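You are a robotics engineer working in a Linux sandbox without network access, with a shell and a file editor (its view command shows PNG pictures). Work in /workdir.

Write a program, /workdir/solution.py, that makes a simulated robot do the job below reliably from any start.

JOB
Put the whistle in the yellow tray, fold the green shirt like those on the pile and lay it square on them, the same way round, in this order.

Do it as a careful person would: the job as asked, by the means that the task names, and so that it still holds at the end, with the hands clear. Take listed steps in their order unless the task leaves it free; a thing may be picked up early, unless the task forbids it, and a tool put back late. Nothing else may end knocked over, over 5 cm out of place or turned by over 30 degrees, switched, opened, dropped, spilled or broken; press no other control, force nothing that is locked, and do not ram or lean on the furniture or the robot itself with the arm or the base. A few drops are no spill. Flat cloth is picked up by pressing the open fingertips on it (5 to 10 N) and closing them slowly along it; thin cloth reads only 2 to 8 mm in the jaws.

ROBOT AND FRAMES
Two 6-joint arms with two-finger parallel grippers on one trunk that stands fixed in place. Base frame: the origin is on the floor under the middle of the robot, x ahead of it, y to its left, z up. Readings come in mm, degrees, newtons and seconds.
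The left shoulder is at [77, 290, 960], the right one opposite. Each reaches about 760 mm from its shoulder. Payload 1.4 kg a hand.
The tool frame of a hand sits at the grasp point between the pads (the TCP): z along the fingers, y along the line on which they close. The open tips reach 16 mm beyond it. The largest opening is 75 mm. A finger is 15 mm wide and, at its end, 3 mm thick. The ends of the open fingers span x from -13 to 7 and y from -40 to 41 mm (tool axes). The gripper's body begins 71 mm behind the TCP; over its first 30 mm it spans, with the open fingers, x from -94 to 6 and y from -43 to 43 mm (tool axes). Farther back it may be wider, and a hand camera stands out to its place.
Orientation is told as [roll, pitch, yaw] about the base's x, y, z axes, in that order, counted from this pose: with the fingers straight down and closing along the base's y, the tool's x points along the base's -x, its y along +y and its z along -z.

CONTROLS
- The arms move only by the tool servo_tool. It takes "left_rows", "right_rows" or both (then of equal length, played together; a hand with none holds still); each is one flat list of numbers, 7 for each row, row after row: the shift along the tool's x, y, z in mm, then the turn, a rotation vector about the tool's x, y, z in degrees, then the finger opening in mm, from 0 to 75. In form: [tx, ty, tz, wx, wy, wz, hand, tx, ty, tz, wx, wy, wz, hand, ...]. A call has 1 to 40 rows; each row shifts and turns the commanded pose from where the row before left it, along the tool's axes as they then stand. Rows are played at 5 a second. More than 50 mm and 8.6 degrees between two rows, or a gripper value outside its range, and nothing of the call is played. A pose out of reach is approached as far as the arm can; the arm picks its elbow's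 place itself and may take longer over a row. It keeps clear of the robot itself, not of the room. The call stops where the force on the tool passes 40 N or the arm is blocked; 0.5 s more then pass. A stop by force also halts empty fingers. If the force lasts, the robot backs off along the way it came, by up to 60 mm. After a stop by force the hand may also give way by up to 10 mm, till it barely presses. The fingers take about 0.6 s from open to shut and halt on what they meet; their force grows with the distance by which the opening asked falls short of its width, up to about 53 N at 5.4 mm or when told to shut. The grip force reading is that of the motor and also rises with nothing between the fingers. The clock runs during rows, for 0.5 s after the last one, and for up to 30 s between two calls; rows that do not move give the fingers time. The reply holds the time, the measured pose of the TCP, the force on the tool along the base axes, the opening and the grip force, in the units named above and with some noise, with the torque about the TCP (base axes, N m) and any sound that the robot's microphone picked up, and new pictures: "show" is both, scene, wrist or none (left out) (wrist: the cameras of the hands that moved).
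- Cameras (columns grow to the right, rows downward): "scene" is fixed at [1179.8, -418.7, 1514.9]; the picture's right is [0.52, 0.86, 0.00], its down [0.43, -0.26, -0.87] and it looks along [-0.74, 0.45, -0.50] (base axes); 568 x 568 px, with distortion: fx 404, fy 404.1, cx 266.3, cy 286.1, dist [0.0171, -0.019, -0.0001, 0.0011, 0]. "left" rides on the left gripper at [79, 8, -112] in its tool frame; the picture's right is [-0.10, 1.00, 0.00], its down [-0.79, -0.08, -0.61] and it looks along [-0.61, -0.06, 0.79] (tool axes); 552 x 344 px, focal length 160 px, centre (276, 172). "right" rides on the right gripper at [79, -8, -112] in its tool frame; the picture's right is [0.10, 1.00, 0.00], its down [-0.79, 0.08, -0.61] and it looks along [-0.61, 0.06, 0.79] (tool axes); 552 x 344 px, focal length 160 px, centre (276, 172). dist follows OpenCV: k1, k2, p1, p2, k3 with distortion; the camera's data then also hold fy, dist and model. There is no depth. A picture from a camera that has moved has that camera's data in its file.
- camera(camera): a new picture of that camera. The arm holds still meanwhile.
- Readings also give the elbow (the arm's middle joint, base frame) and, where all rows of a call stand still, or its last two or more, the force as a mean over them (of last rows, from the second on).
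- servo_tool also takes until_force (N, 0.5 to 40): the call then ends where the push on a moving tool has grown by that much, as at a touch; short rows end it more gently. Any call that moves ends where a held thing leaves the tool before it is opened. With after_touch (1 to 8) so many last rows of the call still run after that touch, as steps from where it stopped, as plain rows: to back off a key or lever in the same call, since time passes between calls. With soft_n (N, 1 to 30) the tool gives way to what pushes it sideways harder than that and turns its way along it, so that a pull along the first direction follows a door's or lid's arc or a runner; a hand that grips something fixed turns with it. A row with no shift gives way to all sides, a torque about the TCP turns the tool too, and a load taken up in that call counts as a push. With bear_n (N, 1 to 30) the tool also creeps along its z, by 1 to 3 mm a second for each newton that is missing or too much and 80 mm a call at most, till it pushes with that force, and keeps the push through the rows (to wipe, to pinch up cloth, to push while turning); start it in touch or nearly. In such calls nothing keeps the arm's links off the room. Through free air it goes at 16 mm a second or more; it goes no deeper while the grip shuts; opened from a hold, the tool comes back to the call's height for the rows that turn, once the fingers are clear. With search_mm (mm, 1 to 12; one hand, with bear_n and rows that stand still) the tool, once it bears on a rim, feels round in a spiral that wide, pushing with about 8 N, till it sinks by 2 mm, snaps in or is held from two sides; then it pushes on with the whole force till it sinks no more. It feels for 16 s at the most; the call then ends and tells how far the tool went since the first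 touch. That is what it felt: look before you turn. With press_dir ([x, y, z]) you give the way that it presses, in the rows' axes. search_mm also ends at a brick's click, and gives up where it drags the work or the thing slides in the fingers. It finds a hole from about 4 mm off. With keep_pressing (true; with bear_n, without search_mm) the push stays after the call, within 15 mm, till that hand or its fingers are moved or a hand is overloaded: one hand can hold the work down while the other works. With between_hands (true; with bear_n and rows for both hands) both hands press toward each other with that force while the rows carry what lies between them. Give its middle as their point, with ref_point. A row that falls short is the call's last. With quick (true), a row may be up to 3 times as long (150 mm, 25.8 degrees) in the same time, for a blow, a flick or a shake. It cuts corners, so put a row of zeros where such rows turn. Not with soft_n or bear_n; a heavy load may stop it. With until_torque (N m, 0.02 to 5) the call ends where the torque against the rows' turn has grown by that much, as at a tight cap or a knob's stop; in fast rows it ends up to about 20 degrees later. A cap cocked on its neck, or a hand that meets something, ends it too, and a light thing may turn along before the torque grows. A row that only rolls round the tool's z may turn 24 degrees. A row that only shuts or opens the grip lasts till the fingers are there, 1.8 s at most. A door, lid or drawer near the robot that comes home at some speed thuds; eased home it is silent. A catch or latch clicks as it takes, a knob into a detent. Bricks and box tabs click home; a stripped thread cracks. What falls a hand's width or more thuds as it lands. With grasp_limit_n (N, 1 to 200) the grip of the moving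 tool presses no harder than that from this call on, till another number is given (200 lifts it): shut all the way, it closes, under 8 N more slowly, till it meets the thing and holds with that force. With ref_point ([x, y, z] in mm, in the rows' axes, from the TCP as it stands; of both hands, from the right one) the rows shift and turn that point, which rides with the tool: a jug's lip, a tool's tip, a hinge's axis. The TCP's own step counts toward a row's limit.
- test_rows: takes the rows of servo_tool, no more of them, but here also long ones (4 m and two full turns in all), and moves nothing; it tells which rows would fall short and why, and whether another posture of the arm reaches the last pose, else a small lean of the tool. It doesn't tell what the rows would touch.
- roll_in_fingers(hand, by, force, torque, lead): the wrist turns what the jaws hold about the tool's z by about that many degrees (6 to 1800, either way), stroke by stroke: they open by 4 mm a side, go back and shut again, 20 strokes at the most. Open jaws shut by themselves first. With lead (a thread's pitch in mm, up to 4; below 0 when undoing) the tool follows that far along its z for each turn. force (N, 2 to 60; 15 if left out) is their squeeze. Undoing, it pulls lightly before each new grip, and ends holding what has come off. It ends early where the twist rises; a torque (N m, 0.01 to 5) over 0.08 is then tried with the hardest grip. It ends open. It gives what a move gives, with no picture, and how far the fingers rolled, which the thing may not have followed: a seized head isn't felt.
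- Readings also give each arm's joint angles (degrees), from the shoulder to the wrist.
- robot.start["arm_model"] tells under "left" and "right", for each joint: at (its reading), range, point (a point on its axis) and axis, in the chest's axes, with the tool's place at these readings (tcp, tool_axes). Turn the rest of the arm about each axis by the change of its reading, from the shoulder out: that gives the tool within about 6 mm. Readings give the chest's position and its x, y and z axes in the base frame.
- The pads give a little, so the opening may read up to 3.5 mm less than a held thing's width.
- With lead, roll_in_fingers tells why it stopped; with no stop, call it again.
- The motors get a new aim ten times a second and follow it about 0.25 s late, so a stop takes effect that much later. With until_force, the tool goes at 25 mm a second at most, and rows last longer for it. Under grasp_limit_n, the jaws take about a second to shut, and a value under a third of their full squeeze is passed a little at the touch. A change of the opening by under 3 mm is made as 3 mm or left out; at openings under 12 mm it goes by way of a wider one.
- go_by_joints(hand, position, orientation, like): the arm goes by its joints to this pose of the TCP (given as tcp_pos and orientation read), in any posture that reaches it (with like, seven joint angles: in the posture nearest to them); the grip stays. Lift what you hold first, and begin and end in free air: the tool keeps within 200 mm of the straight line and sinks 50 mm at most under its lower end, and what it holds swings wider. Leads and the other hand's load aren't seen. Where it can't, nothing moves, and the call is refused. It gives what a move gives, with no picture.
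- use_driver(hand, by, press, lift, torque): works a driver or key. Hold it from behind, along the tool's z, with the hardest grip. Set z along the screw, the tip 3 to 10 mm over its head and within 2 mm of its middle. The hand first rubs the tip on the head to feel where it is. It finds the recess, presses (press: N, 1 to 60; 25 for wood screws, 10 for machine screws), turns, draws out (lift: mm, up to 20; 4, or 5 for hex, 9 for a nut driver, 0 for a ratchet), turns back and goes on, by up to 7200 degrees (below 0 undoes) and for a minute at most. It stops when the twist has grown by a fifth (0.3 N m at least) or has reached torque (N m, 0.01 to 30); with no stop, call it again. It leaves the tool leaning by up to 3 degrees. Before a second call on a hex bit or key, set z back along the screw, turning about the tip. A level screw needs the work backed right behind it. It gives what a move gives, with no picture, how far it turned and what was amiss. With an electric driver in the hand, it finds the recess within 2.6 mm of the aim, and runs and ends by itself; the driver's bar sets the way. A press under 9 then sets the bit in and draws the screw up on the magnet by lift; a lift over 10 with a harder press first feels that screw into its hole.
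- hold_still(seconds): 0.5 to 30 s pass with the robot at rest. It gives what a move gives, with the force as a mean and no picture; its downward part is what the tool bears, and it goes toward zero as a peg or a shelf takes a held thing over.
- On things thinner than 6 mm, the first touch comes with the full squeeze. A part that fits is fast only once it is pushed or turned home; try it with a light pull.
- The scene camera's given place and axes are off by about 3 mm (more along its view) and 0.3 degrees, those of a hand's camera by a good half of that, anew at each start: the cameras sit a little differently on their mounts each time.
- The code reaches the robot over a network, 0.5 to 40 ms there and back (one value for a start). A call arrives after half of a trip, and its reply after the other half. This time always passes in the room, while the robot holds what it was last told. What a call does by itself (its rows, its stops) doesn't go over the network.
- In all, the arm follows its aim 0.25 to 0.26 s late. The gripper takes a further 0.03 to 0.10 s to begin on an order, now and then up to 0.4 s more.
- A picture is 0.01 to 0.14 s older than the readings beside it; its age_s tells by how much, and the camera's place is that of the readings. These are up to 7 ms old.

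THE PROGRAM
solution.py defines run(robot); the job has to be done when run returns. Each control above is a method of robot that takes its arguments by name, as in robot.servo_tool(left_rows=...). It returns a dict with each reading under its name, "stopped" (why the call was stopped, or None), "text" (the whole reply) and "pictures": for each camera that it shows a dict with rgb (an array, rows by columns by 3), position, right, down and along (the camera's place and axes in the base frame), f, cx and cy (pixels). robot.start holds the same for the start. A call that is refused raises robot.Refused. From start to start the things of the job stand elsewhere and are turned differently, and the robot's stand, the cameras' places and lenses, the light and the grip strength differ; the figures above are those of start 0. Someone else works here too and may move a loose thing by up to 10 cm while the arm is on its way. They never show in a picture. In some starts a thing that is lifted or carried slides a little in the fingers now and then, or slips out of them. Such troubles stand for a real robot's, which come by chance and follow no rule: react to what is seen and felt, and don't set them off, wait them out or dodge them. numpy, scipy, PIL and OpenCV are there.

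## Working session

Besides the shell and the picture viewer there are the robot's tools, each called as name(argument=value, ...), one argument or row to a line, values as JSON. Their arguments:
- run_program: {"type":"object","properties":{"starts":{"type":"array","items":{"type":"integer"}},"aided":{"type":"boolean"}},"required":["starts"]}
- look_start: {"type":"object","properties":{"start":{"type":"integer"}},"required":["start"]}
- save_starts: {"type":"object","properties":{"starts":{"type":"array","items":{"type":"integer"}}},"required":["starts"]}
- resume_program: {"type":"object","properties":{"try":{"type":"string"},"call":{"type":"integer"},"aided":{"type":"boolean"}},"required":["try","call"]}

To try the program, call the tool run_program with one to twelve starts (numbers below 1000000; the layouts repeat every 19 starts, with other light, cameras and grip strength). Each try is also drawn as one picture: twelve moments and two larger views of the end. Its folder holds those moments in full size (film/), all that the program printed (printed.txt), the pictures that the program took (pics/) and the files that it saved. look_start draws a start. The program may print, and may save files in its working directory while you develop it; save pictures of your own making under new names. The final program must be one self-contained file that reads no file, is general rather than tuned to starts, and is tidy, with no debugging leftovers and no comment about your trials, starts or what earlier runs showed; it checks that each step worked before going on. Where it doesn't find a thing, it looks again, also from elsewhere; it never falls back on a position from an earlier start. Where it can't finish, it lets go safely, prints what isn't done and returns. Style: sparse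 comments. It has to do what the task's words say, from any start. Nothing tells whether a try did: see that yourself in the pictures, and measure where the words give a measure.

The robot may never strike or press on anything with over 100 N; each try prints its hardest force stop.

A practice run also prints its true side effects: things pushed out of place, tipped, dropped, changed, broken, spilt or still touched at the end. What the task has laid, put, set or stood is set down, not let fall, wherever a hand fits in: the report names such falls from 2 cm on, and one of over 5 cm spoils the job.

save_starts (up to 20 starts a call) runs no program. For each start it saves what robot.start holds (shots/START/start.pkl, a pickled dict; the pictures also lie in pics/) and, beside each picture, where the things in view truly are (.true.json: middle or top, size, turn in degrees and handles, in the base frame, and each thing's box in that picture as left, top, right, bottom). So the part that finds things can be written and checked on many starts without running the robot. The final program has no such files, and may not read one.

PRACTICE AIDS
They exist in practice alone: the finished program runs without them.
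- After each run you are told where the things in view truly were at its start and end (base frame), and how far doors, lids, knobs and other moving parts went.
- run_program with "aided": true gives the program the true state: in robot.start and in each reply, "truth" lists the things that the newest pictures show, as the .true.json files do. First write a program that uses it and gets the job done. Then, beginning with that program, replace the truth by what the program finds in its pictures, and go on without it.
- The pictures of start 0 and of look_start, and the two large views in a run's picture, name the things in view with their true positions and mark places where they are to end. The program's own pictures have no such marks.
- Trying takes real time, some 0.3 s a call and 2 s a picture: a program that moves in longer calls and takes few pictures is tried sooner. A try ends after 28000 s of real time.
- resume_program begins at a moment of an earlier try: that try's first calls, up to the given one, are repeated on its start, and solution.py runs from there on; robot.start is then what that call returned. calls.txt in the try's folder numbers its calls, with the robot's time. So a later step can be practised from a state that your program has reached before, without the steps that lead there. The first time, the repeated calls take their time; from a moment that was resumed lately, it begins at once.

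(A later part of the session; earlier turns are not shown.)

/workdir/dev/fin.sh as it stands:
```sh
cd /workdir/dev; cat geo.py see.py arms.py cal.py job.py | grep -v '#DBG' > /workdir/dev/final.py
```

```bash
cd /workdir/dev; sh fin.sh; cp final.py ../solution.py; diff final021.py ../solution.py; python -c "import ast;ast.parse(open('/workdir/solution.py').read())"; grep -n -i -E "dbg|truth|open\(|pickle|log\(|imwrite" ../solution.py
```

```text
401c401,404
<         self.reply = self.robot.servo_tool(**flat, **options)
---
>         try:
>             self.reply = self.robot.servo_tool(**flat, **options)
>         except self.robot.Refused as refusal:
>             self.reply = {**self.robot.hold_still(seconds=.5), 'stopped': str(refusal)}
250:            fit = maps['red'][blob].mean() * ground[around].mean() * np.exp(-np.log(area / 1100) ** 2 / 2)
```

run_program(
  starts=[224,225,226,227,231,232,233,234,235,236,237,238],
)

```text
start 224: the program ran to its end; ended at 247 s after 100 calls; force stops 0; side effects: none; picture: runs/024_start224/film.png
truly, at the start (base frame, mm): whistle middle [508.0, -174.0, 749.0], turned 76.0 degrees; tray top [629.0, -235.0, 744.0], turned -67.0 degrees; green soccer shirt middle [403.0, 101.0, 742.0], its own corners (two of the hem, then the upper outer ends) [[196.0, 249.0, 742.0], [200.0, -52.0, 743.0], [507.0, -128.0, 743.0], [500.0, 333.0, 743.0]], the middle of its top edge [583.0, 104.0, 742.0], 100% lying open; folded red soccer shirt middle [273.0, -266.0, 770.0], turned -96.0 degrees; folded blue soccer shirt middle [278.0, -273.0, 750.0], turned -98.0 degrees; yellow tray middle [629.0, -235.0, 753.0], turned -67.0 degrees
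truly, at the end (base frame, mm): whistle middle [628.0, -237.0, 753.0], turned 36.0 degrees; tray top [629.0, -235.0, 744.0], turned -67.0 degrees; green soccer shirt middle [269.0, -265.0, 792.0], its own corners (two of the hem, then the upper outer ends) [[366.0, -243.0, 782.0], [341.0, -284.0, 782.0], [316.0, -238.0, 781.0], [270.0, -288.0, 794.0]], the middle of its top edge [357.0, -278.0, 788.0], 28% lying open; folded red soccer shirt middle [273.0, -266.0, 770.0], turned -96.0 degrees; bar drawing middle [310.0, 680.0, 876.0], its own corners [[188.0, 807.0, 876.0], [217.0, 530.0, 877.0], [432.0, 553.0, 876.0], [403.0, 830.0, 876.0]], 100% lying open; folded blue soccer shirt middle [278.0, -273.0, 750.0], turned -98.0 degrees; bar unit top drawer middle [332.0, 680.0, 793.0], slid to 0.0 (shut 0.0, open 420.0); work gloves middle [576.0, 678.0, 889.0], turned -82.0 degrees; bar unit second drawer middle [329.0, 680.0, 653.0], slid to 0.0 (shut 0.0, open 420.0); yellow tray middle [629.0, -235.0, 753.0], turned -67.0 degrees
truly, parts that move: bar unit top drawer slides from 0 (shut) to 420 (open) mm: 0 at the start, 0 to 0 on the way, 0 at the end; bar unit second drawer slides from 0 (shut) to 420 (open) mm: 0 at the start, 0 to 0 on the way, 0 at the end

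start 225: the program ran to its end; ended at 263 s after 105 calls; force stops 0; side effects: none; picture: runs/024_start225/film.png
truly, at the start (base frame, mm): whistle middle [478.0, -6.0, 749.0], turned -48.0 degrees; tray top [597.0, -139.0, 744.0], turned -114.0 degrees; green soccer shirt middle [380.0, 260.0, 742.0], its own corners (two of the hem, then the upper outer ends) [[167.0, 400.0, 742.0], [183.0, 99.0, 743.0], [493.0, 36.0, 743.0], [469.0, 496.0, 743.0]], the middle of its top edge [560.0, 270.0, 742.0], 100% lying open; folded red soccer shirt middle [283.0, -130.0, 770.0], turned -86.0 degrees; folded blue soccer shirt middle [290.0, -135.0, 750.0], turned -89.0 degrees; yellow tray middle [597.0, -139.0, 753.0], turned -114.0 degrees
truly, at the end (base frame, mm): whistle middle [588.0, -140.0, 753.0], turned -37.0 degrees; tray top [597.0, -139.0, 744.0], turned -114.0 degrees; green soccer shirt middle [276.0, -129.0, 794.0], its own corners (two of the hem, then the upper outer ends) [[359.0, -107.0, 782.0], [350.0, -147.0, 782.0], [318.0, -113.0, 783.0], [269.0, -135.0, 793.0]], the middle of its top edge [370.0, -123.0, 788.0], 28% lying open; folded red soccer shirt middle [283.0, -130.0, 770.0], turned -86.0 degrees; folded blue soccer shirt middle [290.0, -135.0, 750.0], turned -88.0 degrees; bar drawing middle [310.0, 830.0, 876.0], its own corners [[188.0, 957.0, 876.0], [217.0, 680.0, 877.0], [432.0, 703.0, 876.0], [403.0, 980.0, 876.0]], 100% lying open; bar unit top drawer middle [332.0, 830.0, 793.0], slid to 0.0 (shut 0.0, open 420.0)
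truly, parts that move: bar unit top drawer slides from 0 (shut) to 420 (open) mm: 0 at the start, 0 to 0 on the way, 0 at the end

start 226: the program ran to its end; ended at 252 s after 102 calls; force stops 0; side effects: none; picture: runs/024_start226/film.png
truly, at the start (base frame, mm): whistle middle [543.0, -62.0, 749.0], turned -63.0 degrees; tray top [563.0, -209.0, 744.0], turned -81.0 degrees; green soccer shirt middle [394.0, 225.0, 742.0], its own corners (two of the hem, then the upper outer ends) [[183.0, 368.0, 742.0], [195.0, 67.0, 742.0], [503.0, -1.0, 743.0], [486.0, 459.0, 743.0]], the middle of its top edge [574.0, 232.0, 742.0], 100% lying open; folded red soccer shirt middle [301.0, -177.0, 770.0], turned -91.0 degrees; folded blue soccer shirt middle [307.0, -183.0, 750.0], turned -93.0 degrees; yellow tray middle [563.0, -209.0, 753.0], turned -81.0 degrees
truly, at the end (base frame, mm): whistle middle [560.0, -207.0, 753.0], turned -37.0 degrees; tray top [563.0, -209.0, 744.0], turned -81.0 degrees; green soccer shirt middle [294.0, -174.0, 792.0], its own corners (two of the hem, then the upper outer ends) [[387.0, -140.0, 782.0], [386.0, -200.0, 782.0], [341.0, -167.0, 782.0], [288.0, -204.0, 798.0]], the middle of its top edge [385.0, -164.0, 791.0], 28% lying open; folded red soccer shirt middle [301.0, -176.0, 770.0], turned -91.0 degrees; folded blue soccer shirt middle [307.0, -183.0, 750.0], turned -93.0 degrees; bar drawing middle [310.0, 780.0, 876.0], its own corners [[188.0, 907.0, 876.0], [217.0, 630.0, 877.0], [432.0, 653.0, 876.0], [403.0, 930.0, 876.0]], 100% lying open; bar unit top drawer middle [332.0, 780.0, 793.0], slid to 0.0 (shut 0.0, open 420.0); yellow tray middle [563.0, -209.0, 753.0], turned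 -81.0 degrees
truly, parts that move: bar unit top drawer slides from 0 (shut) to 420 (open) mm: 0 at the start, 0 to 0 on the way, 0 at the end; bar unit second drawer slides from 0 (shut) to 420 (open) mm: 0 at the start, 0 to 0 on the way, 0 at the end

start 227: the program ran to its end; ended at 269 s after 116 calls; force stops 0; side effects: none; picture: runs/024_start227/film.png
truly, at the start (base frame, mm): whistle middle [634.0, -24.0, 749.0], turned 161.0 degrees; tray top [540.0, -261.0, 744.0], turned -92.0 degrees; green soccer shirt middle [404.0, 185.0, 742.0], its own corners (two of the hem, then the upper outer ends) [[166.0, 273.0, 742.0], [249.0, -16.0, 742.0], [565.0, -8.0, 743.0], [438.0, 434.0, 743.0]], the middle of its top edge [578.0, 235.0, 742.0], 100% lying open; folded red soccer shirt middle [313.0, -219.0, 770.0], turned -90.0 degrees; folded blue soccer shirt middle [319.0, -225.0, 750.0], turned -93.0 degrees; yellow tray middle [540.0, -261.0, 753.0], turned -92.0 degrees
truly, at the end (base frame, mm): whistle middle [539.0, -266.0, 753.0], turned -159.0 degrees; tray top [540.0, -261.0, 744.0], turned -92.0 degrees; green soccer shirt middle [301.0, -222.0, 793.0], its own corners (two of the hem, then the upper outer ends) [[400.0, -165.0, 782.0], [382.0, -228.0, 782.0], [350.0, -227.0, 782.0], [301.0, -238.0, 790.0]], the middle of its top edge [395.0, -224.0, 788.0], 28% lying open; folded red soccer shirt middle [313.0, -219.0, 770.0], turned -90.0 degrees; folded blue soccer shirt middle [319.0, -225.0, 750.0], turned -93.0 degrees; bar drawing middle [310.0, 730.0, 876.0], its own corners [[188.0, 857.0, 876.0], [217.0, 580.0, 877.0], [432.0, 603.0, 876.0], [403.0, 880.0, 876.0]], 100% lying open; bar unit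 top drawer middle [332.0, 730.0, 793.0], slid to 0.0 (shut 0.0, open 420.0); yellow tray middle [540.0, -261.0, 753.0], turned -92.0 degrees; bar unit second drawer middle [329.0, 730.0, 653.0], slid to 0.0 (shut 0.0, open 420.0); work gloves middle [576.0, 728.0, 889.0], turned -82.0 degrees
truly, parts that move: bar unit top drawer slides from 0 (shut) to 420 (open) mm: 0 at the start, 0 to 0 on the way, 0 at the end; bar unit second drawer slides from 0 (shut) to 420 (open) mm: 0 at the start, 0 to 0 on the way, 0 at the end

start 231: the program ran to its end; ended at 245 s after 100 calls; force stops 0; side effects: none; picture: runs/024_start231/film.png
truly, at the start (base frame, mm): whistle middle [494.0, -65.0, 749.0], turned 34.0 degrees; tray top [623.0, -126.0, 744.0], turned -118.0 degrees; green soccer shirt middle [423.0, 250.0, 742.0], its own corners (two of the hem, then the upper outer ends) [[187.0, 345.0, 742.0], [262.0, 53.0, 742.0], [578.0, 52.0, 743.0], [463.0, 498.0, 743.0]], the middle of its top edge [597.0, 295.0, 742.0], 100% lying open; folded red soccer shirt middle [292.0, -154.0, 770.0], turned -91.0 degrees; folded blue soccer shirt middle [298.0, -161.0, 750.0], turned -93.0 degrees; yellow tray middle [623.0, -126.0, 753.0], turned -118.0 degrees
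truly, at the end (base frame, mm): whistle middle [624.0, -133.0, 753.0], turned 24.0 degrees; tray top [623.0, -126.0, 744.0], turned -118.0 degrees; green soccer shirt middle [283.0, -153.0, 792.0], its own corners (two of the hem, then the upper outer ends) [[361.0, -140.0, 782.0], [377.0, -188.0, 782.0], [343.0, -142.0, 782.0], [283.0, -186.0, 792.0]], the middle of its top edge [377.0, -147.0, 788.0], 29% lying open; folded red soccer shirt middle [292.0, -154.0, 770.0], turned -91.0 degrees; folded blue soccer shirt middle [298.0, -161.0, 750.0], turned -93.0 degrees; bar drawing middle [310.0, 780.0, 876.0], its own corners [[188.0, 907.0, 876.0], [217.0, 630.0, 877.0], [432.0, 653.0, 876.0], [403.0, 930.0, 876.0]], 100% lying open; bar unit top drawer middle [332.0, 780.0, 793.0], slid to 0.0 (shut 0.0, open 420.0)
truly, parts that move: bar unit top drawer slides from 0 (shut) to 420 (open) mm: 0 at the start, 0 to 0 on the way, 0 at the end; bar unit second drawer slides from 0 (shut) to 420 (open) mm: 0 at the start, 0 to 0 on the way, 0 at the end

start 232: the program ran to its end; ended at 272 s after 109 calls; force stops 0; side effects: none; picture: runs/024_start232/film.png
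truly, at the start (base frame, mm): whistle middle [529.0, -203.0, 749.0], turned 38.0 degrees; tray top [568.0, -321.0, 744.0], turned -84.0 degrees; green soccer shirt middle [422.0, 163.0, 742.0], its own corners (two of the hem, then the upper outer ends) [[199.0, 285.0, 742.0], [239.0, -14.0, 742.0], [552.0, -52.0, 743.0], [491.0, 404.0, 743.0]], the middle of its top edge [600.0, 186.0, 742.0], 100% lying open; folded red soccer shirt middle [354.0, -232.0, 770.0], turned -86.0 degrees; folded blue soccer shirt middle [361.0, -237.0, 750.0], turned -88.0 degrees
truly, at the end (base frame, mm): whistle middle [573.0, -325.0, 753.0], turned 20.0 degrees; tray top [568.0, -321.0, 744.0], turned -84.0 degrees; green soccer shirt middle [347.0, -240.0, 792.0], its own corners (two of the hem, then the upper outer ends) [[443.0, -199.0, 782.0], [423.0, -248.0, 782.0], [380.0, -230.0, 782.0], [357.0, -268.0, 798.0]], the middle of its top edge [438.0, -227.0, 788.0], 28% lying open; bar drawing middle [360.0, 680.0, 876.0], its own corners [[238.0, 807.0, 876.0], [267.0, 530.0, 877.0], [482.0, 553.0, 876.0], [453.0, 830.0, 876.0]], 100% lying open; folded red soccer shirt middle [354.0, -232.0, 770.0], turned -86.0 degrees; folded blue soccer shirt middle [361.0, -237.0, 750.0], turned -88.0 degrees; bar unit top drawer middle [382.0, 680.0, 793.0], slid to 0.0 (shut 0.0, open 420.0); yellow tray middle [568.0, -321.0, 753.0], turned -84.0 degrees; bar unit second drawer middle [379.0, 680.0, 653.0], slid to 0.0 (shut 0.0, open 420.0); work gloves middle [626.0, 678.0, 889.0], turned -82.0 degrees
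truly, parts that move: bar unit top drawer slides from 0 (shut) to 420 (open) mm: 0 at the start, 0 to 0 on the way, 0 at the end; bar unit second drawer slides from 0 (shut) to 420 (open) mm: 0 at the start, 0 to 0 on the way, 0 at the end

start 233: the program ran to its end; ended at 306 s after 123 calls; force stops 0; side effects: none; picture: runs/024_start233/film.png
truly, at the start (base frame, mm): whistle middle [586.0, -102.0, 749.0], turned -101.0 degrees; tray top [552.0, -244.0, 744.0], turned -86.0 degrees; green soccer shirt middle [401.0, 193.0, 742.0], its own corners (two of the hem, then the upper outer ends) [[198.0, 347.0, 742.0], [193.0, 46.0, 742.0], [498.0, -39.0, 743.0], [506.0, 421.0, 743.0]], the middle of its top edge [581.0, 190.0, 742.0], 100% lying open; folded red soccer shirt middle [299.0, -187.0, 770.0], turned -96.0 degrees; folded blue soccer shirt middle [304.0, -194.0, 750.0], turned -98.0 degrees; yellow tray middle [552.0, -244.0, 753.0], turned -86.0 degrees
truly, at the end (base frame, mm): whistle middle [548.0, -232.0, 753.0], turned -97.0 degrees; tray top [552.0, -244.0, 744.0], turned -86.0 degrees; green soccer shirt middle [300.0, -188.0, 792.0], its own corners (two of the hem, then the upper outer ends) [[402.0, -135.0, 774.0], [381.0, -195.0, 782.0], [350.0, -187.0, 782.0], [287.0, -208.0, 794.0]], the middle of its top edge [386.0, -189.0, 791.0], 29% lying open; bar drawing middle [310.0, 730.0, 876.0], its own corners [[188.0, 857.0, 876.0], [217.0, 580.0, 877.0], [432.0, 603.0, 876.0], [403.0, 880.0, 876.0]], 100% lying open; folded red soccer shirt middle [299.0, -187.0, 770.0], turned -96.0 degrees; folded blue soccer shirt middle [304.0, -194.0, 750.0], turned -98.0 degrees; bar unit top drawer middle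 [332.0, 730.0, 793.0], slid to 0.0 (shut 0.0, open 420.0); yellow tray middle [552.0, -244.0, 753.0], turned -86.0 degrees; bar unit second drawer middle [329.0, 730.0, 653.0], slid to 0.0 (shut 0.0, open 420.0); work gloves middle [576.0, 728.0, 889.0], turned -82.0 degrees
truly, parts that move: bar unit top drawer slides from 0 (shut) to 420 (open) mm: 0 at the start, 0 to 0 on the way, 0 at the end; bar unit second drawer slides from 0 (shut) to 420 (open) mm: 0 at the start, 0 to 0 on the way, 0 at the end

start 234: the program ran to its end; ended at 256 s after 102 calls; force stops 0; side effects: none; picture: runs/024_start234/film.png
truly, at the start (base frame, mm): whistle middle [392.0, -68.0, 749.0], turned -157.0 degrees; tray top [584.0, -145.0, 744.0], turned -117.0 degrees; green soccer shirt middle [396.0, 194.0, 742.0], its own corners (two of the hem, then the upper outer ends) [[182.0, 332.0, 742.0], [200.0, 32.0, 742.0], [510.0, -29.0, 743.0], [483.0, 430.0, 743.0]], the middle of its top edge [576.0, 205.0, 742.0], 100% lying open; folded red soccer shirt middle [284.0, -210.0, 770.0], turned -86.0 degrees; folded blue soccer shirt middle [292.0, -216.0, 750.0], turned -89.0 degrees; yellow tray middle [584.0, -145.0, 753.0], turned -117.0 degrees
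truly, at the end (base frame, mm): whistle middle [587.0, -143.0, 753.0], turned -164.0 degrees; tray top [584.0, -145.0, 744.0], turned -117.0 degrees; green soccer shirt middle [280.0, -211.0, 794.0], its own corners (two of the hem, then the upper outer ends) [[373.0, -165.0, 783.0], [375.0, -217.0, 782.0], [313.0, -186.0, 783.0], [265.0, -237.0, 802.0]], the middle of its top edge [367.0, -201.0, 792.0], 28% lying open; folded red soccer shirt middle [285.0, -211.0, 770.0], turned -86.0 degrees; folded blue soccer shirt middle [292.0, -216.0, 750.0], turned -89.0 degrees; bar drawing middle [310.0, 730.0, 876.0], its own corners [[188.0, 857.0, 876.0], [217.0, 580.0, 877.0], [432.0, 603.0, 876.0], [403.0, 880.0, 876.0]], 100% lying open; bar unit top drawer middle [332.0, 730.0, 793.0], slid to 0.0 (shut 0.0, open 420.0); bar unit second drawer middle [329.0, 730.0, 653.0], slid to 0.0 (shut 0.0, open 420.0); work gloves middle [576.0, 728.0, 889.0], turned -82.0 degrees
truly, parts that move: bar unit top drawer slides from 0 (shut) to 420 (open) mm: 0 at the start, 0 to 0 on the way, 0 at the end; bar unit second drawer slides from 0 (shut) to 420 (open) mm: 0 at the start, 0 to 0 on the way, 0 at the end

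start 235: the program ran to its end; ended at 282 s after 109 calls; force stops 0; side effects: none; picture: runs/024_start235/film.png
truly, at the start (base frame, mm): whistle middle [488.0, -174.0, 749.0], turned -104.0 degrees; tray top [604.0, -303.0, 744.0], turned -79.0 degrees; green soccer shirt middle [434.0, 131.0, 742.0], its own corners (two of the hem, then the upper outer ends) [[221.0, 271.0, 742.0], [237.0, -30.0, 742.0], [547.0, -93.0, 743.0], [523.0, 366.0, 743.0]], the middle of its top edge [614.0, 141.0, 742.0], 100% lying open; folded red soccer shirt middle [311.0, -252.0, 770.0], turned -86.0 degrees; folded blue soccer shirt middle [318.0, -257.0, 750.0], turned -88.0 degrees; yellow tray middle [604.0, -303.0, 753.0], turned -79.0 degrees
truly, at the end (base frame, mm): whistle middle [598.0, -301.0, 753.0], turned -74.0 degrees; tray top [604.0, -303.0, 744.0], turned -79.0 degrees; green soccer shirt middle [299.0, -256.0, 792.0], its own corners (two of the hem, then the upper outer ends) [[395.0, -212.0, 782.0], [379.0, -263.0, 782.0], [345.0, -263.0, 782.0], [286.0, -286.0, 791.0]], the middle of its top edge [392.0, -238.0, 788.0], 29% lying open; folded red soccer shirt middle [311.0, -252.0, 770.0], turned -86.0 degrees; bar drawing middle [310.0, 680.0, 876.0], its own corners [[188.0, 807.0, 876.0], [217.0, 530.0, 877.0], [432.0, 553.0, 876.0], [403.0, 830.0, 876.0]], 100% lying open; folded blue soccer shirt middle [318.0, -257.0, 750.0], turned -88.0 degrees; bar unit top drawer middle [332.0, 680.0, 793.0], slid to 0.0 (shut 0.0, open 420.0); bar unit second drawer middle [329.0, 680.0, 653.0], slid to 0.0 (shut 0.0, open 420.0); work gloves middle [576.0, 678.0, 889.0], turned -82.0 degrees; yellow tray middle [604.0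, -303.0, 753.0], turned -79.0 degrees
truly, parts that move: bar unit top drawer slides from 0 (shut) to 420 (open) mm: 0 at the start, 0 to 0 on the way, 0 at the end; bar unit second drawer slides from 0 (shut) to 420 (open) mm: 0 at the start, 0 to 0 on the way, 0 at the end; orbital sander switch slides from 0 (shut) to 13 (open) mm: 0 at the start, 0 to 0 on the way, 0 at the end

start 236: the program ran to its end; ended at 316 s after 124 calls; force stops 0; side effects: none; picture: runs/024_start236/film.png
truly, at the start (base frame, mm): whistle middle [560.0, -67.0, 749.0], turned -17.0 degrees; tray top [558.0, -276.0, 744.0], turned -90.0 degrees; green soccer shirt middle [420.0, 185.0, 742.0], its own corners (two of the hem, then the upper outer ends) [[176.0, 255.0, 742.0], [281.0, -28.0, 742.0], [595.0, 4.0, 743.0], [435.0, 436.0, 743.0]], the middle of its top edge [589.0, 247.0, 742.0], 100% lying open; folded red soccer shirt middle [272.0, -139.0, 770.0], turned -96.0 degrees; folded blue soccer shirt middle [277.0, -146.0, 750.0], turned -98.0 degrees; yellow tray middle [558.0, -276.0, 753.0], turned -90.0 degrees
truly, at the end (base frame, mm): whistle middle [553.0, -276.0, 753.0], turned -19.0 degrees; tray top [558.0, -276.0, 744.0], turned -90.0 degrees; green soccer shirt middle [277.0, -138.0, 793.0], its own corners (two of the hem, then the upper outer ends) [[374.0, -115.0, 782.0], [371.0, -144.0, 781.0], [317.0, -96.0, 781.0], [280.0, -169.0, 790.0]], the middle of its top edge [369.0, -152.0, 794.0], 27% lying open; bar drawing middle [310.0, 730.0, 876.0], its own corners [[188.0, 857.0, 876.0], [217.0, 580.0, 877.0], [432.0, 603.0, 876.0], [403.0, 880.0, 876.0]], 100% lying open; bar unit top drawer middle [332.0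, 730.0, 793.0], slid to 0.0 (shut 0.0, open 420.0); folded red soccer shirt middle [272.0, -139.0, 770.0], turned -96.0 degrees; folded blue soccer shirt middle [277.0, -146.0, 750.0], turned -98.0 degrees; yellow tray middle [558.0, -276.0, 753.0], turned -90.0 degrees; bar unit second drawer middle [329.0, 730.0, 653.0], slid to 0.0 (shut 0.0, open 420.0); work gloves middle [576.0, 728.0, 889.0], turned -82.0 degrees
truly, parts that move: bar unit top drawer slides from 0 (shut) to 420 (open) mm: 0 at the start, 0 to 0 on the way, 0 at the end; bar unit second drawer slides from 0 (shut) to 420 (open) mm: 0 at the start, 0 to 0 on the way, 0 at the end; orbital sander switch slides from 0 (shut) to 13 (open) mm: 0 at the start, 0 to 0 on the way, 0 at the end

start 237: the program ran to its end; ended at 263 s after 106 calls; force stops 0; side effects: none; picture: runs/024_start237/film.png
truly, at the start (base frame, mm): whistle middle [534.0, 32.0, 749.0], turned 8.0 degrees; tray top [529.0, -114.0, 744.0], turned -104.0 degrees; green soccer shirt middle [384.0, 276.0, 742.0], its own corners (two of the hem, then the upper outer ends) [[167.0, 409.0, 742.0], [192.0, 109.0, 742.0], [504.0, 56.0, 743.0], [465.0, 514.0, 743.0]], the middle of its top edge [563.0, 292.0, 742.0], 100% lying open; folded red soccer shirt middle [291.0, -79.0, 770.0], turned -73.0 degrees; folded blue soccer shirt middle [299.0, -79.0, 750.0], turned -75.0 degrees; yellow tray middle [529.0, -114.0, 753.0], turned -104.0 degrees
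truly, at the end (base frame, mm): whistle middle [532.0, -113.0, 753.0], turned 12.0 degrees; tray top [529.0, -114.0, 744.0], turned -104.0 degrees; green soccer shirt middle [287.0, -85.0, 793.0], its own corners (two of the hem, then the upper outer ends) [[370.0, -5.0, 782.0], [361.0, -72.0, 782.0], [315.0, -60.0, 782.0], [309.0, -100.0, 800.0]], the middle of its top edge [372.0, -52.0, 787.0], 28% lying open; folded red soccer shirt middle [291.0, -79.0, 770.0], turned -73.0 degrees; folded blue soccer shirt middle [299.0, -79.0, 750.0], turned -75.0 degrees; bar drawing middle [310.0, 830.0, 876.0], its own corners [[188.0, 957.0, 876.0], [217.0, 680.0, 877.0], [432.0, 703.0, 876.0], [403.0, 980.0, 876.0]], 100% lying open; bar unit top drawer middle [332.0, 830.0, 793.0], slid to 0.0 (shut 0.0, open 420.0); yellow tray middle [529.0, -114.0, 753.0], turned -104.0 degrees
truly, parts that move: bar unit top drawer slides from 0 (shut) to 420 (open) mm: 0 at the start, 0 to 0 on the way, 0 at the end

start 238: the program ran to its end; ended at 269 s after 105 calls; force stops 0; side effects: none; picture: runs/024_start238/film.png
truly, at the start (base frame, mm): whistle middle [628.0, 13.0, 749.0], turned -18.0 degrees; tray top [516.0, -105.0, 744.0], turned -86.0 degrees; green soccer shirt middle [439.0, 294.0, 742.0], its own corners (two of the hem, then the upper outer ends) [[208.0, 401.0, 742.0], [267.0, 106.0, 742.0], [583.0, 88.0, 743.0], [493.0, 539.0, 743.0]], the middle of its top edge [615.0, 329.0, 742.0], 100% lying open; folded red soccer shirt middle [284.0, -88.0, 770.0], turned -77.0 degrees; folded blue soccer shirt middle [291.0, -90.0, 750.0], turned -80.0 degrees; yellow tray middle [516.0, -105.0, 753.0], turned -86.0 degrees
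truly, at the end (base frame, mm): whistle middle [523.0, -109.0, 753.0], turned -48.0 degrees; tray top [516.0, -105.0, 744.0], turned -86.0 degrees; green soccer shirt middle [282.0, -91.0, 792.0], its own corners (two of the hem, then the upper outer ends) [[358.0, -43.0, 782.0], [357.0, -75.0, 782.0], [321.0, -63.0, 782.0], [295.0, -123.0, 795.0]], the middle of its top edge [372.0, -64.0, 783.0], 29% lying open; folded red soccer shirt middle [284.0, -88.0, 770.0], turned -77.0 degrees; folded blue soccer shirt middle [291.0, -90.0, 750.0], turned -80.0 degrees; bar drawing middle [310.0, 830.0, 876.0], its own corners [[188.0, 957.0, 876.0], [217.0, 680.0, 877.0], [432.0, 703.0, 876.0], [403.0, 980.0, 876.0]], 100% lying open; bar unit top drawer middle [332.0, 830.0, 793.0], slid to 0.0 (shut 0.0, open 420.0); yellow tray middle [516.0, -105.0, 753.0], turned -86.0 degrees
truly, parts that move: bar unit top drawer slides from 0 (shut) to 420 (open) mm: 0 at the start, 0 to 0 on the way, 0 at the end
```

```bash
cd /workdir/dev; OMP_NUM_THREADS=1 timeout 550 python verify.py 24 2>&1 | tail -14; cmp ../solution.py ../runs/024_start238/solution.py && echo same
```

```text
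224 map-truth [0. 4.] size [204. 185.] edges(near,right,far,left) [ -2. -10.   4.  -5.] fill 0.86 turn -7 stick(near,far,right,left) [ 2. 15.  2.  6.] 
225 map-truth [2. 1.] size [192. 192.] edges(near,right,far,left) [ 6. -8. -0.  4.] fill 0.85 turn 0 stick(near,far,right,left) [ 1. 10.  8.  7.] 
226 map-truth [1. 3.] size [201. 190.] edges(near,right,far,left) [ 2. -8.  4.  2.] fill 0.86 turn 2 stick(near,far,right,left) [1. 9. 9. 2.] 
227 map-truth [-1.  2.] size [201. 184.] edges(near,right,far,left) [-6. -4. -4.  0.] fill 0.88 turn -5 stick(near,far,right,left) [ 4. 12.  1.  4.] 
231 map-truth [-2.  2.] size [205. 186.] edges(near,right,far,left) [ 4. -9. 10. -3.] fill 0.85 turn 0 stick(near,far,right,left) [ 2. 14.  6.  3.] 
232 map-truth [-0. -2.] size [198. 189.] edges(near,right,far,left) [  2. -18.   0.  -9.] fill 0.87 turn -2 stick(near,far,right,left) [ 4. 13.  6.  1.] 
233 map-truth [4. 4.] size [194. 190.] edges(near,right,far,left) [  8. -13.   4.  -3.] fill 0.87 turn 3 stick(near,far,right,left) [4. 1. 8. 4.] 
234 map-truth [3. 1.] size [194. 181.] edges(near,right,far,left) [10. -7.  4. -6.] fill 0.87 turn 0 stick(near,far,right,left) [2. 8. 4. 1.] 
235 map-truth [1. 2.] size [201. 196.] edges(near,right,far,left) [ -2. -12.  -0.   4.] fill 0.87 turn -4 stick(near,far,right,left) [ 1. 11.  5.  5.] 
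236 map-truth [-1.  2.] size [200. 175.] edges(near,right,far,left) [14.  2. 14. -3.] fill 0.87 turn -3 stick(near,far,right,left) [ 3. 10.  2.  1.] 
237 map-truth [3. 3.] size [195. 187.] edges(near,right,far,left) [ 4. -8. -0. -1.] fill 0.85 turn -1 stick(near,far,right,left) [7. 6. 6. 9.] 
238 map-truth [2. 2.] size [204. 184.] edges(near,right,far,left) [ 6. -9. 12. -5.] fill 0.85 turn 0 stick(near,far,right,left) [ 3. 13.  8.  3.] 
same
```

View /workdir/dev/t.png

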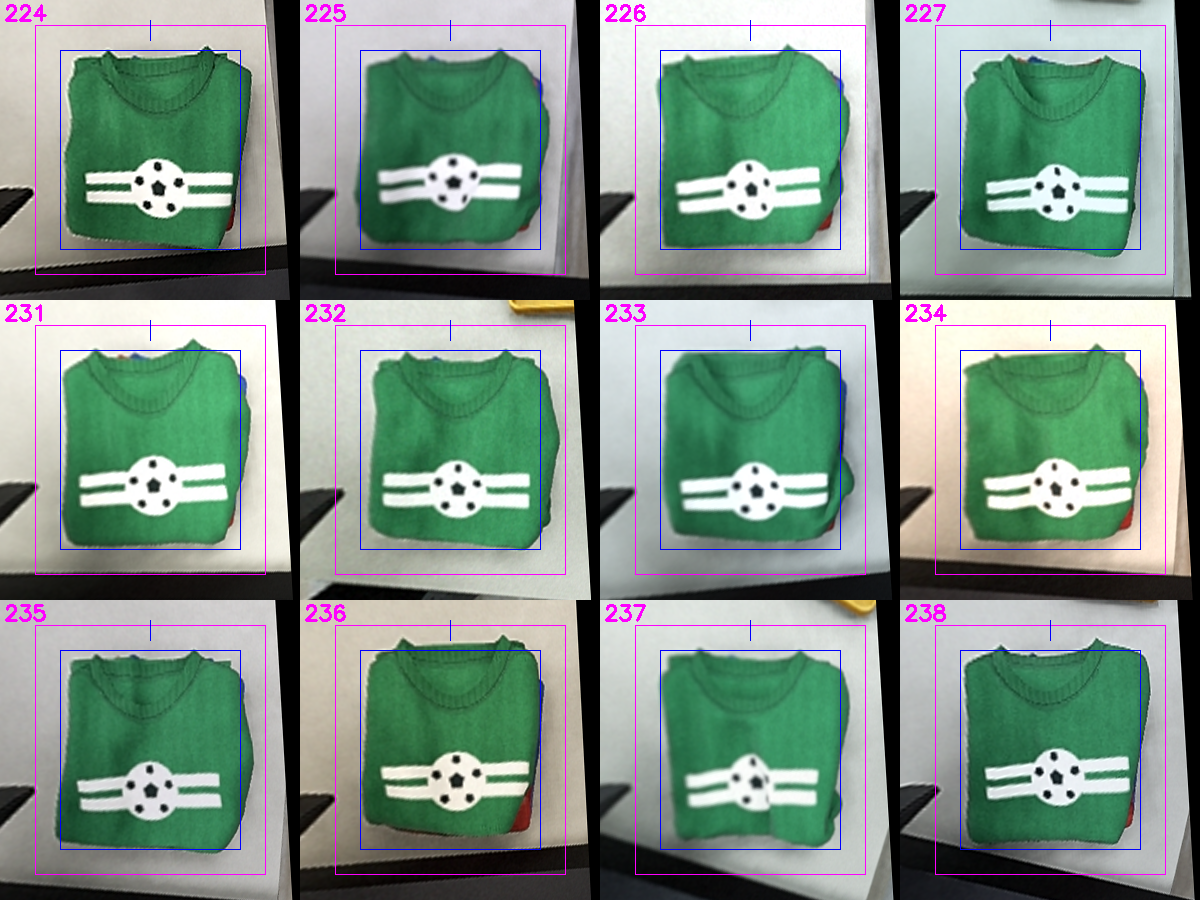

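```bash
cd /workdir/dev; python - <<'E'
import cv2,glob,numpy as np
f=cv2.imread('../runs/024_start237/film.png'); a=f[600:,100:540]
w=cv2.imread(sorted(glob.glob('../runs/024_start237/pics/*_right.png'))[-1]); w=cv2.resize(w[20:220,166:386],(440,400),interpolation=cv2.INTER_CUBIC)
cv2.imwrite('t.png',np.hstack([a[:400],w]))
E
cat ../runs/024_*/printed.txt | wc -c; grep -n "#" ../solution.py | cut -c1-130
```

```text
0
77:# ---------------------------------------------------------------- seeing
142:# The shirt's origin is the middle of its emblem, and u runs toward the collar.
278:# ---------------------------------------------------------------- moving
279:# A hand's attitude is (tilt about x, tilt about y, yaw); its place is that of its fingertips.
542:# ---------------------------------------------------------------- calibrating
543:# The errors: for either arm its six joints' offsets and its base's shift, then the scene camera's shift and turn.
578:# ---------------------------------------------------------------- the job
580:# Fold lines and grips in the shirt's frame; LIFT is the hands' way (v, height) up from the side fold.
584:# The hands' way over the pile: v and height, and their changes for each millimetre more that is tucked under.
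600:    # ------------------------------------------------------------ looking
676:    # ------------------------------------------------------------ whistle
769:    # ------------------------------------------------------------ shirt
```

View /workdir/dev/t.png

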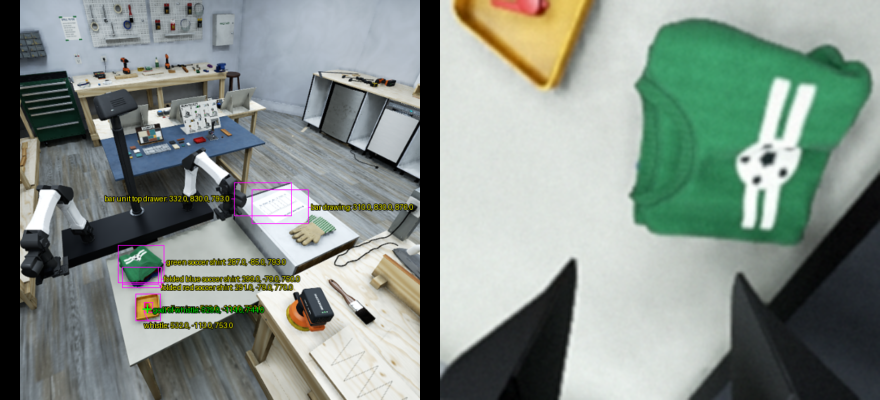

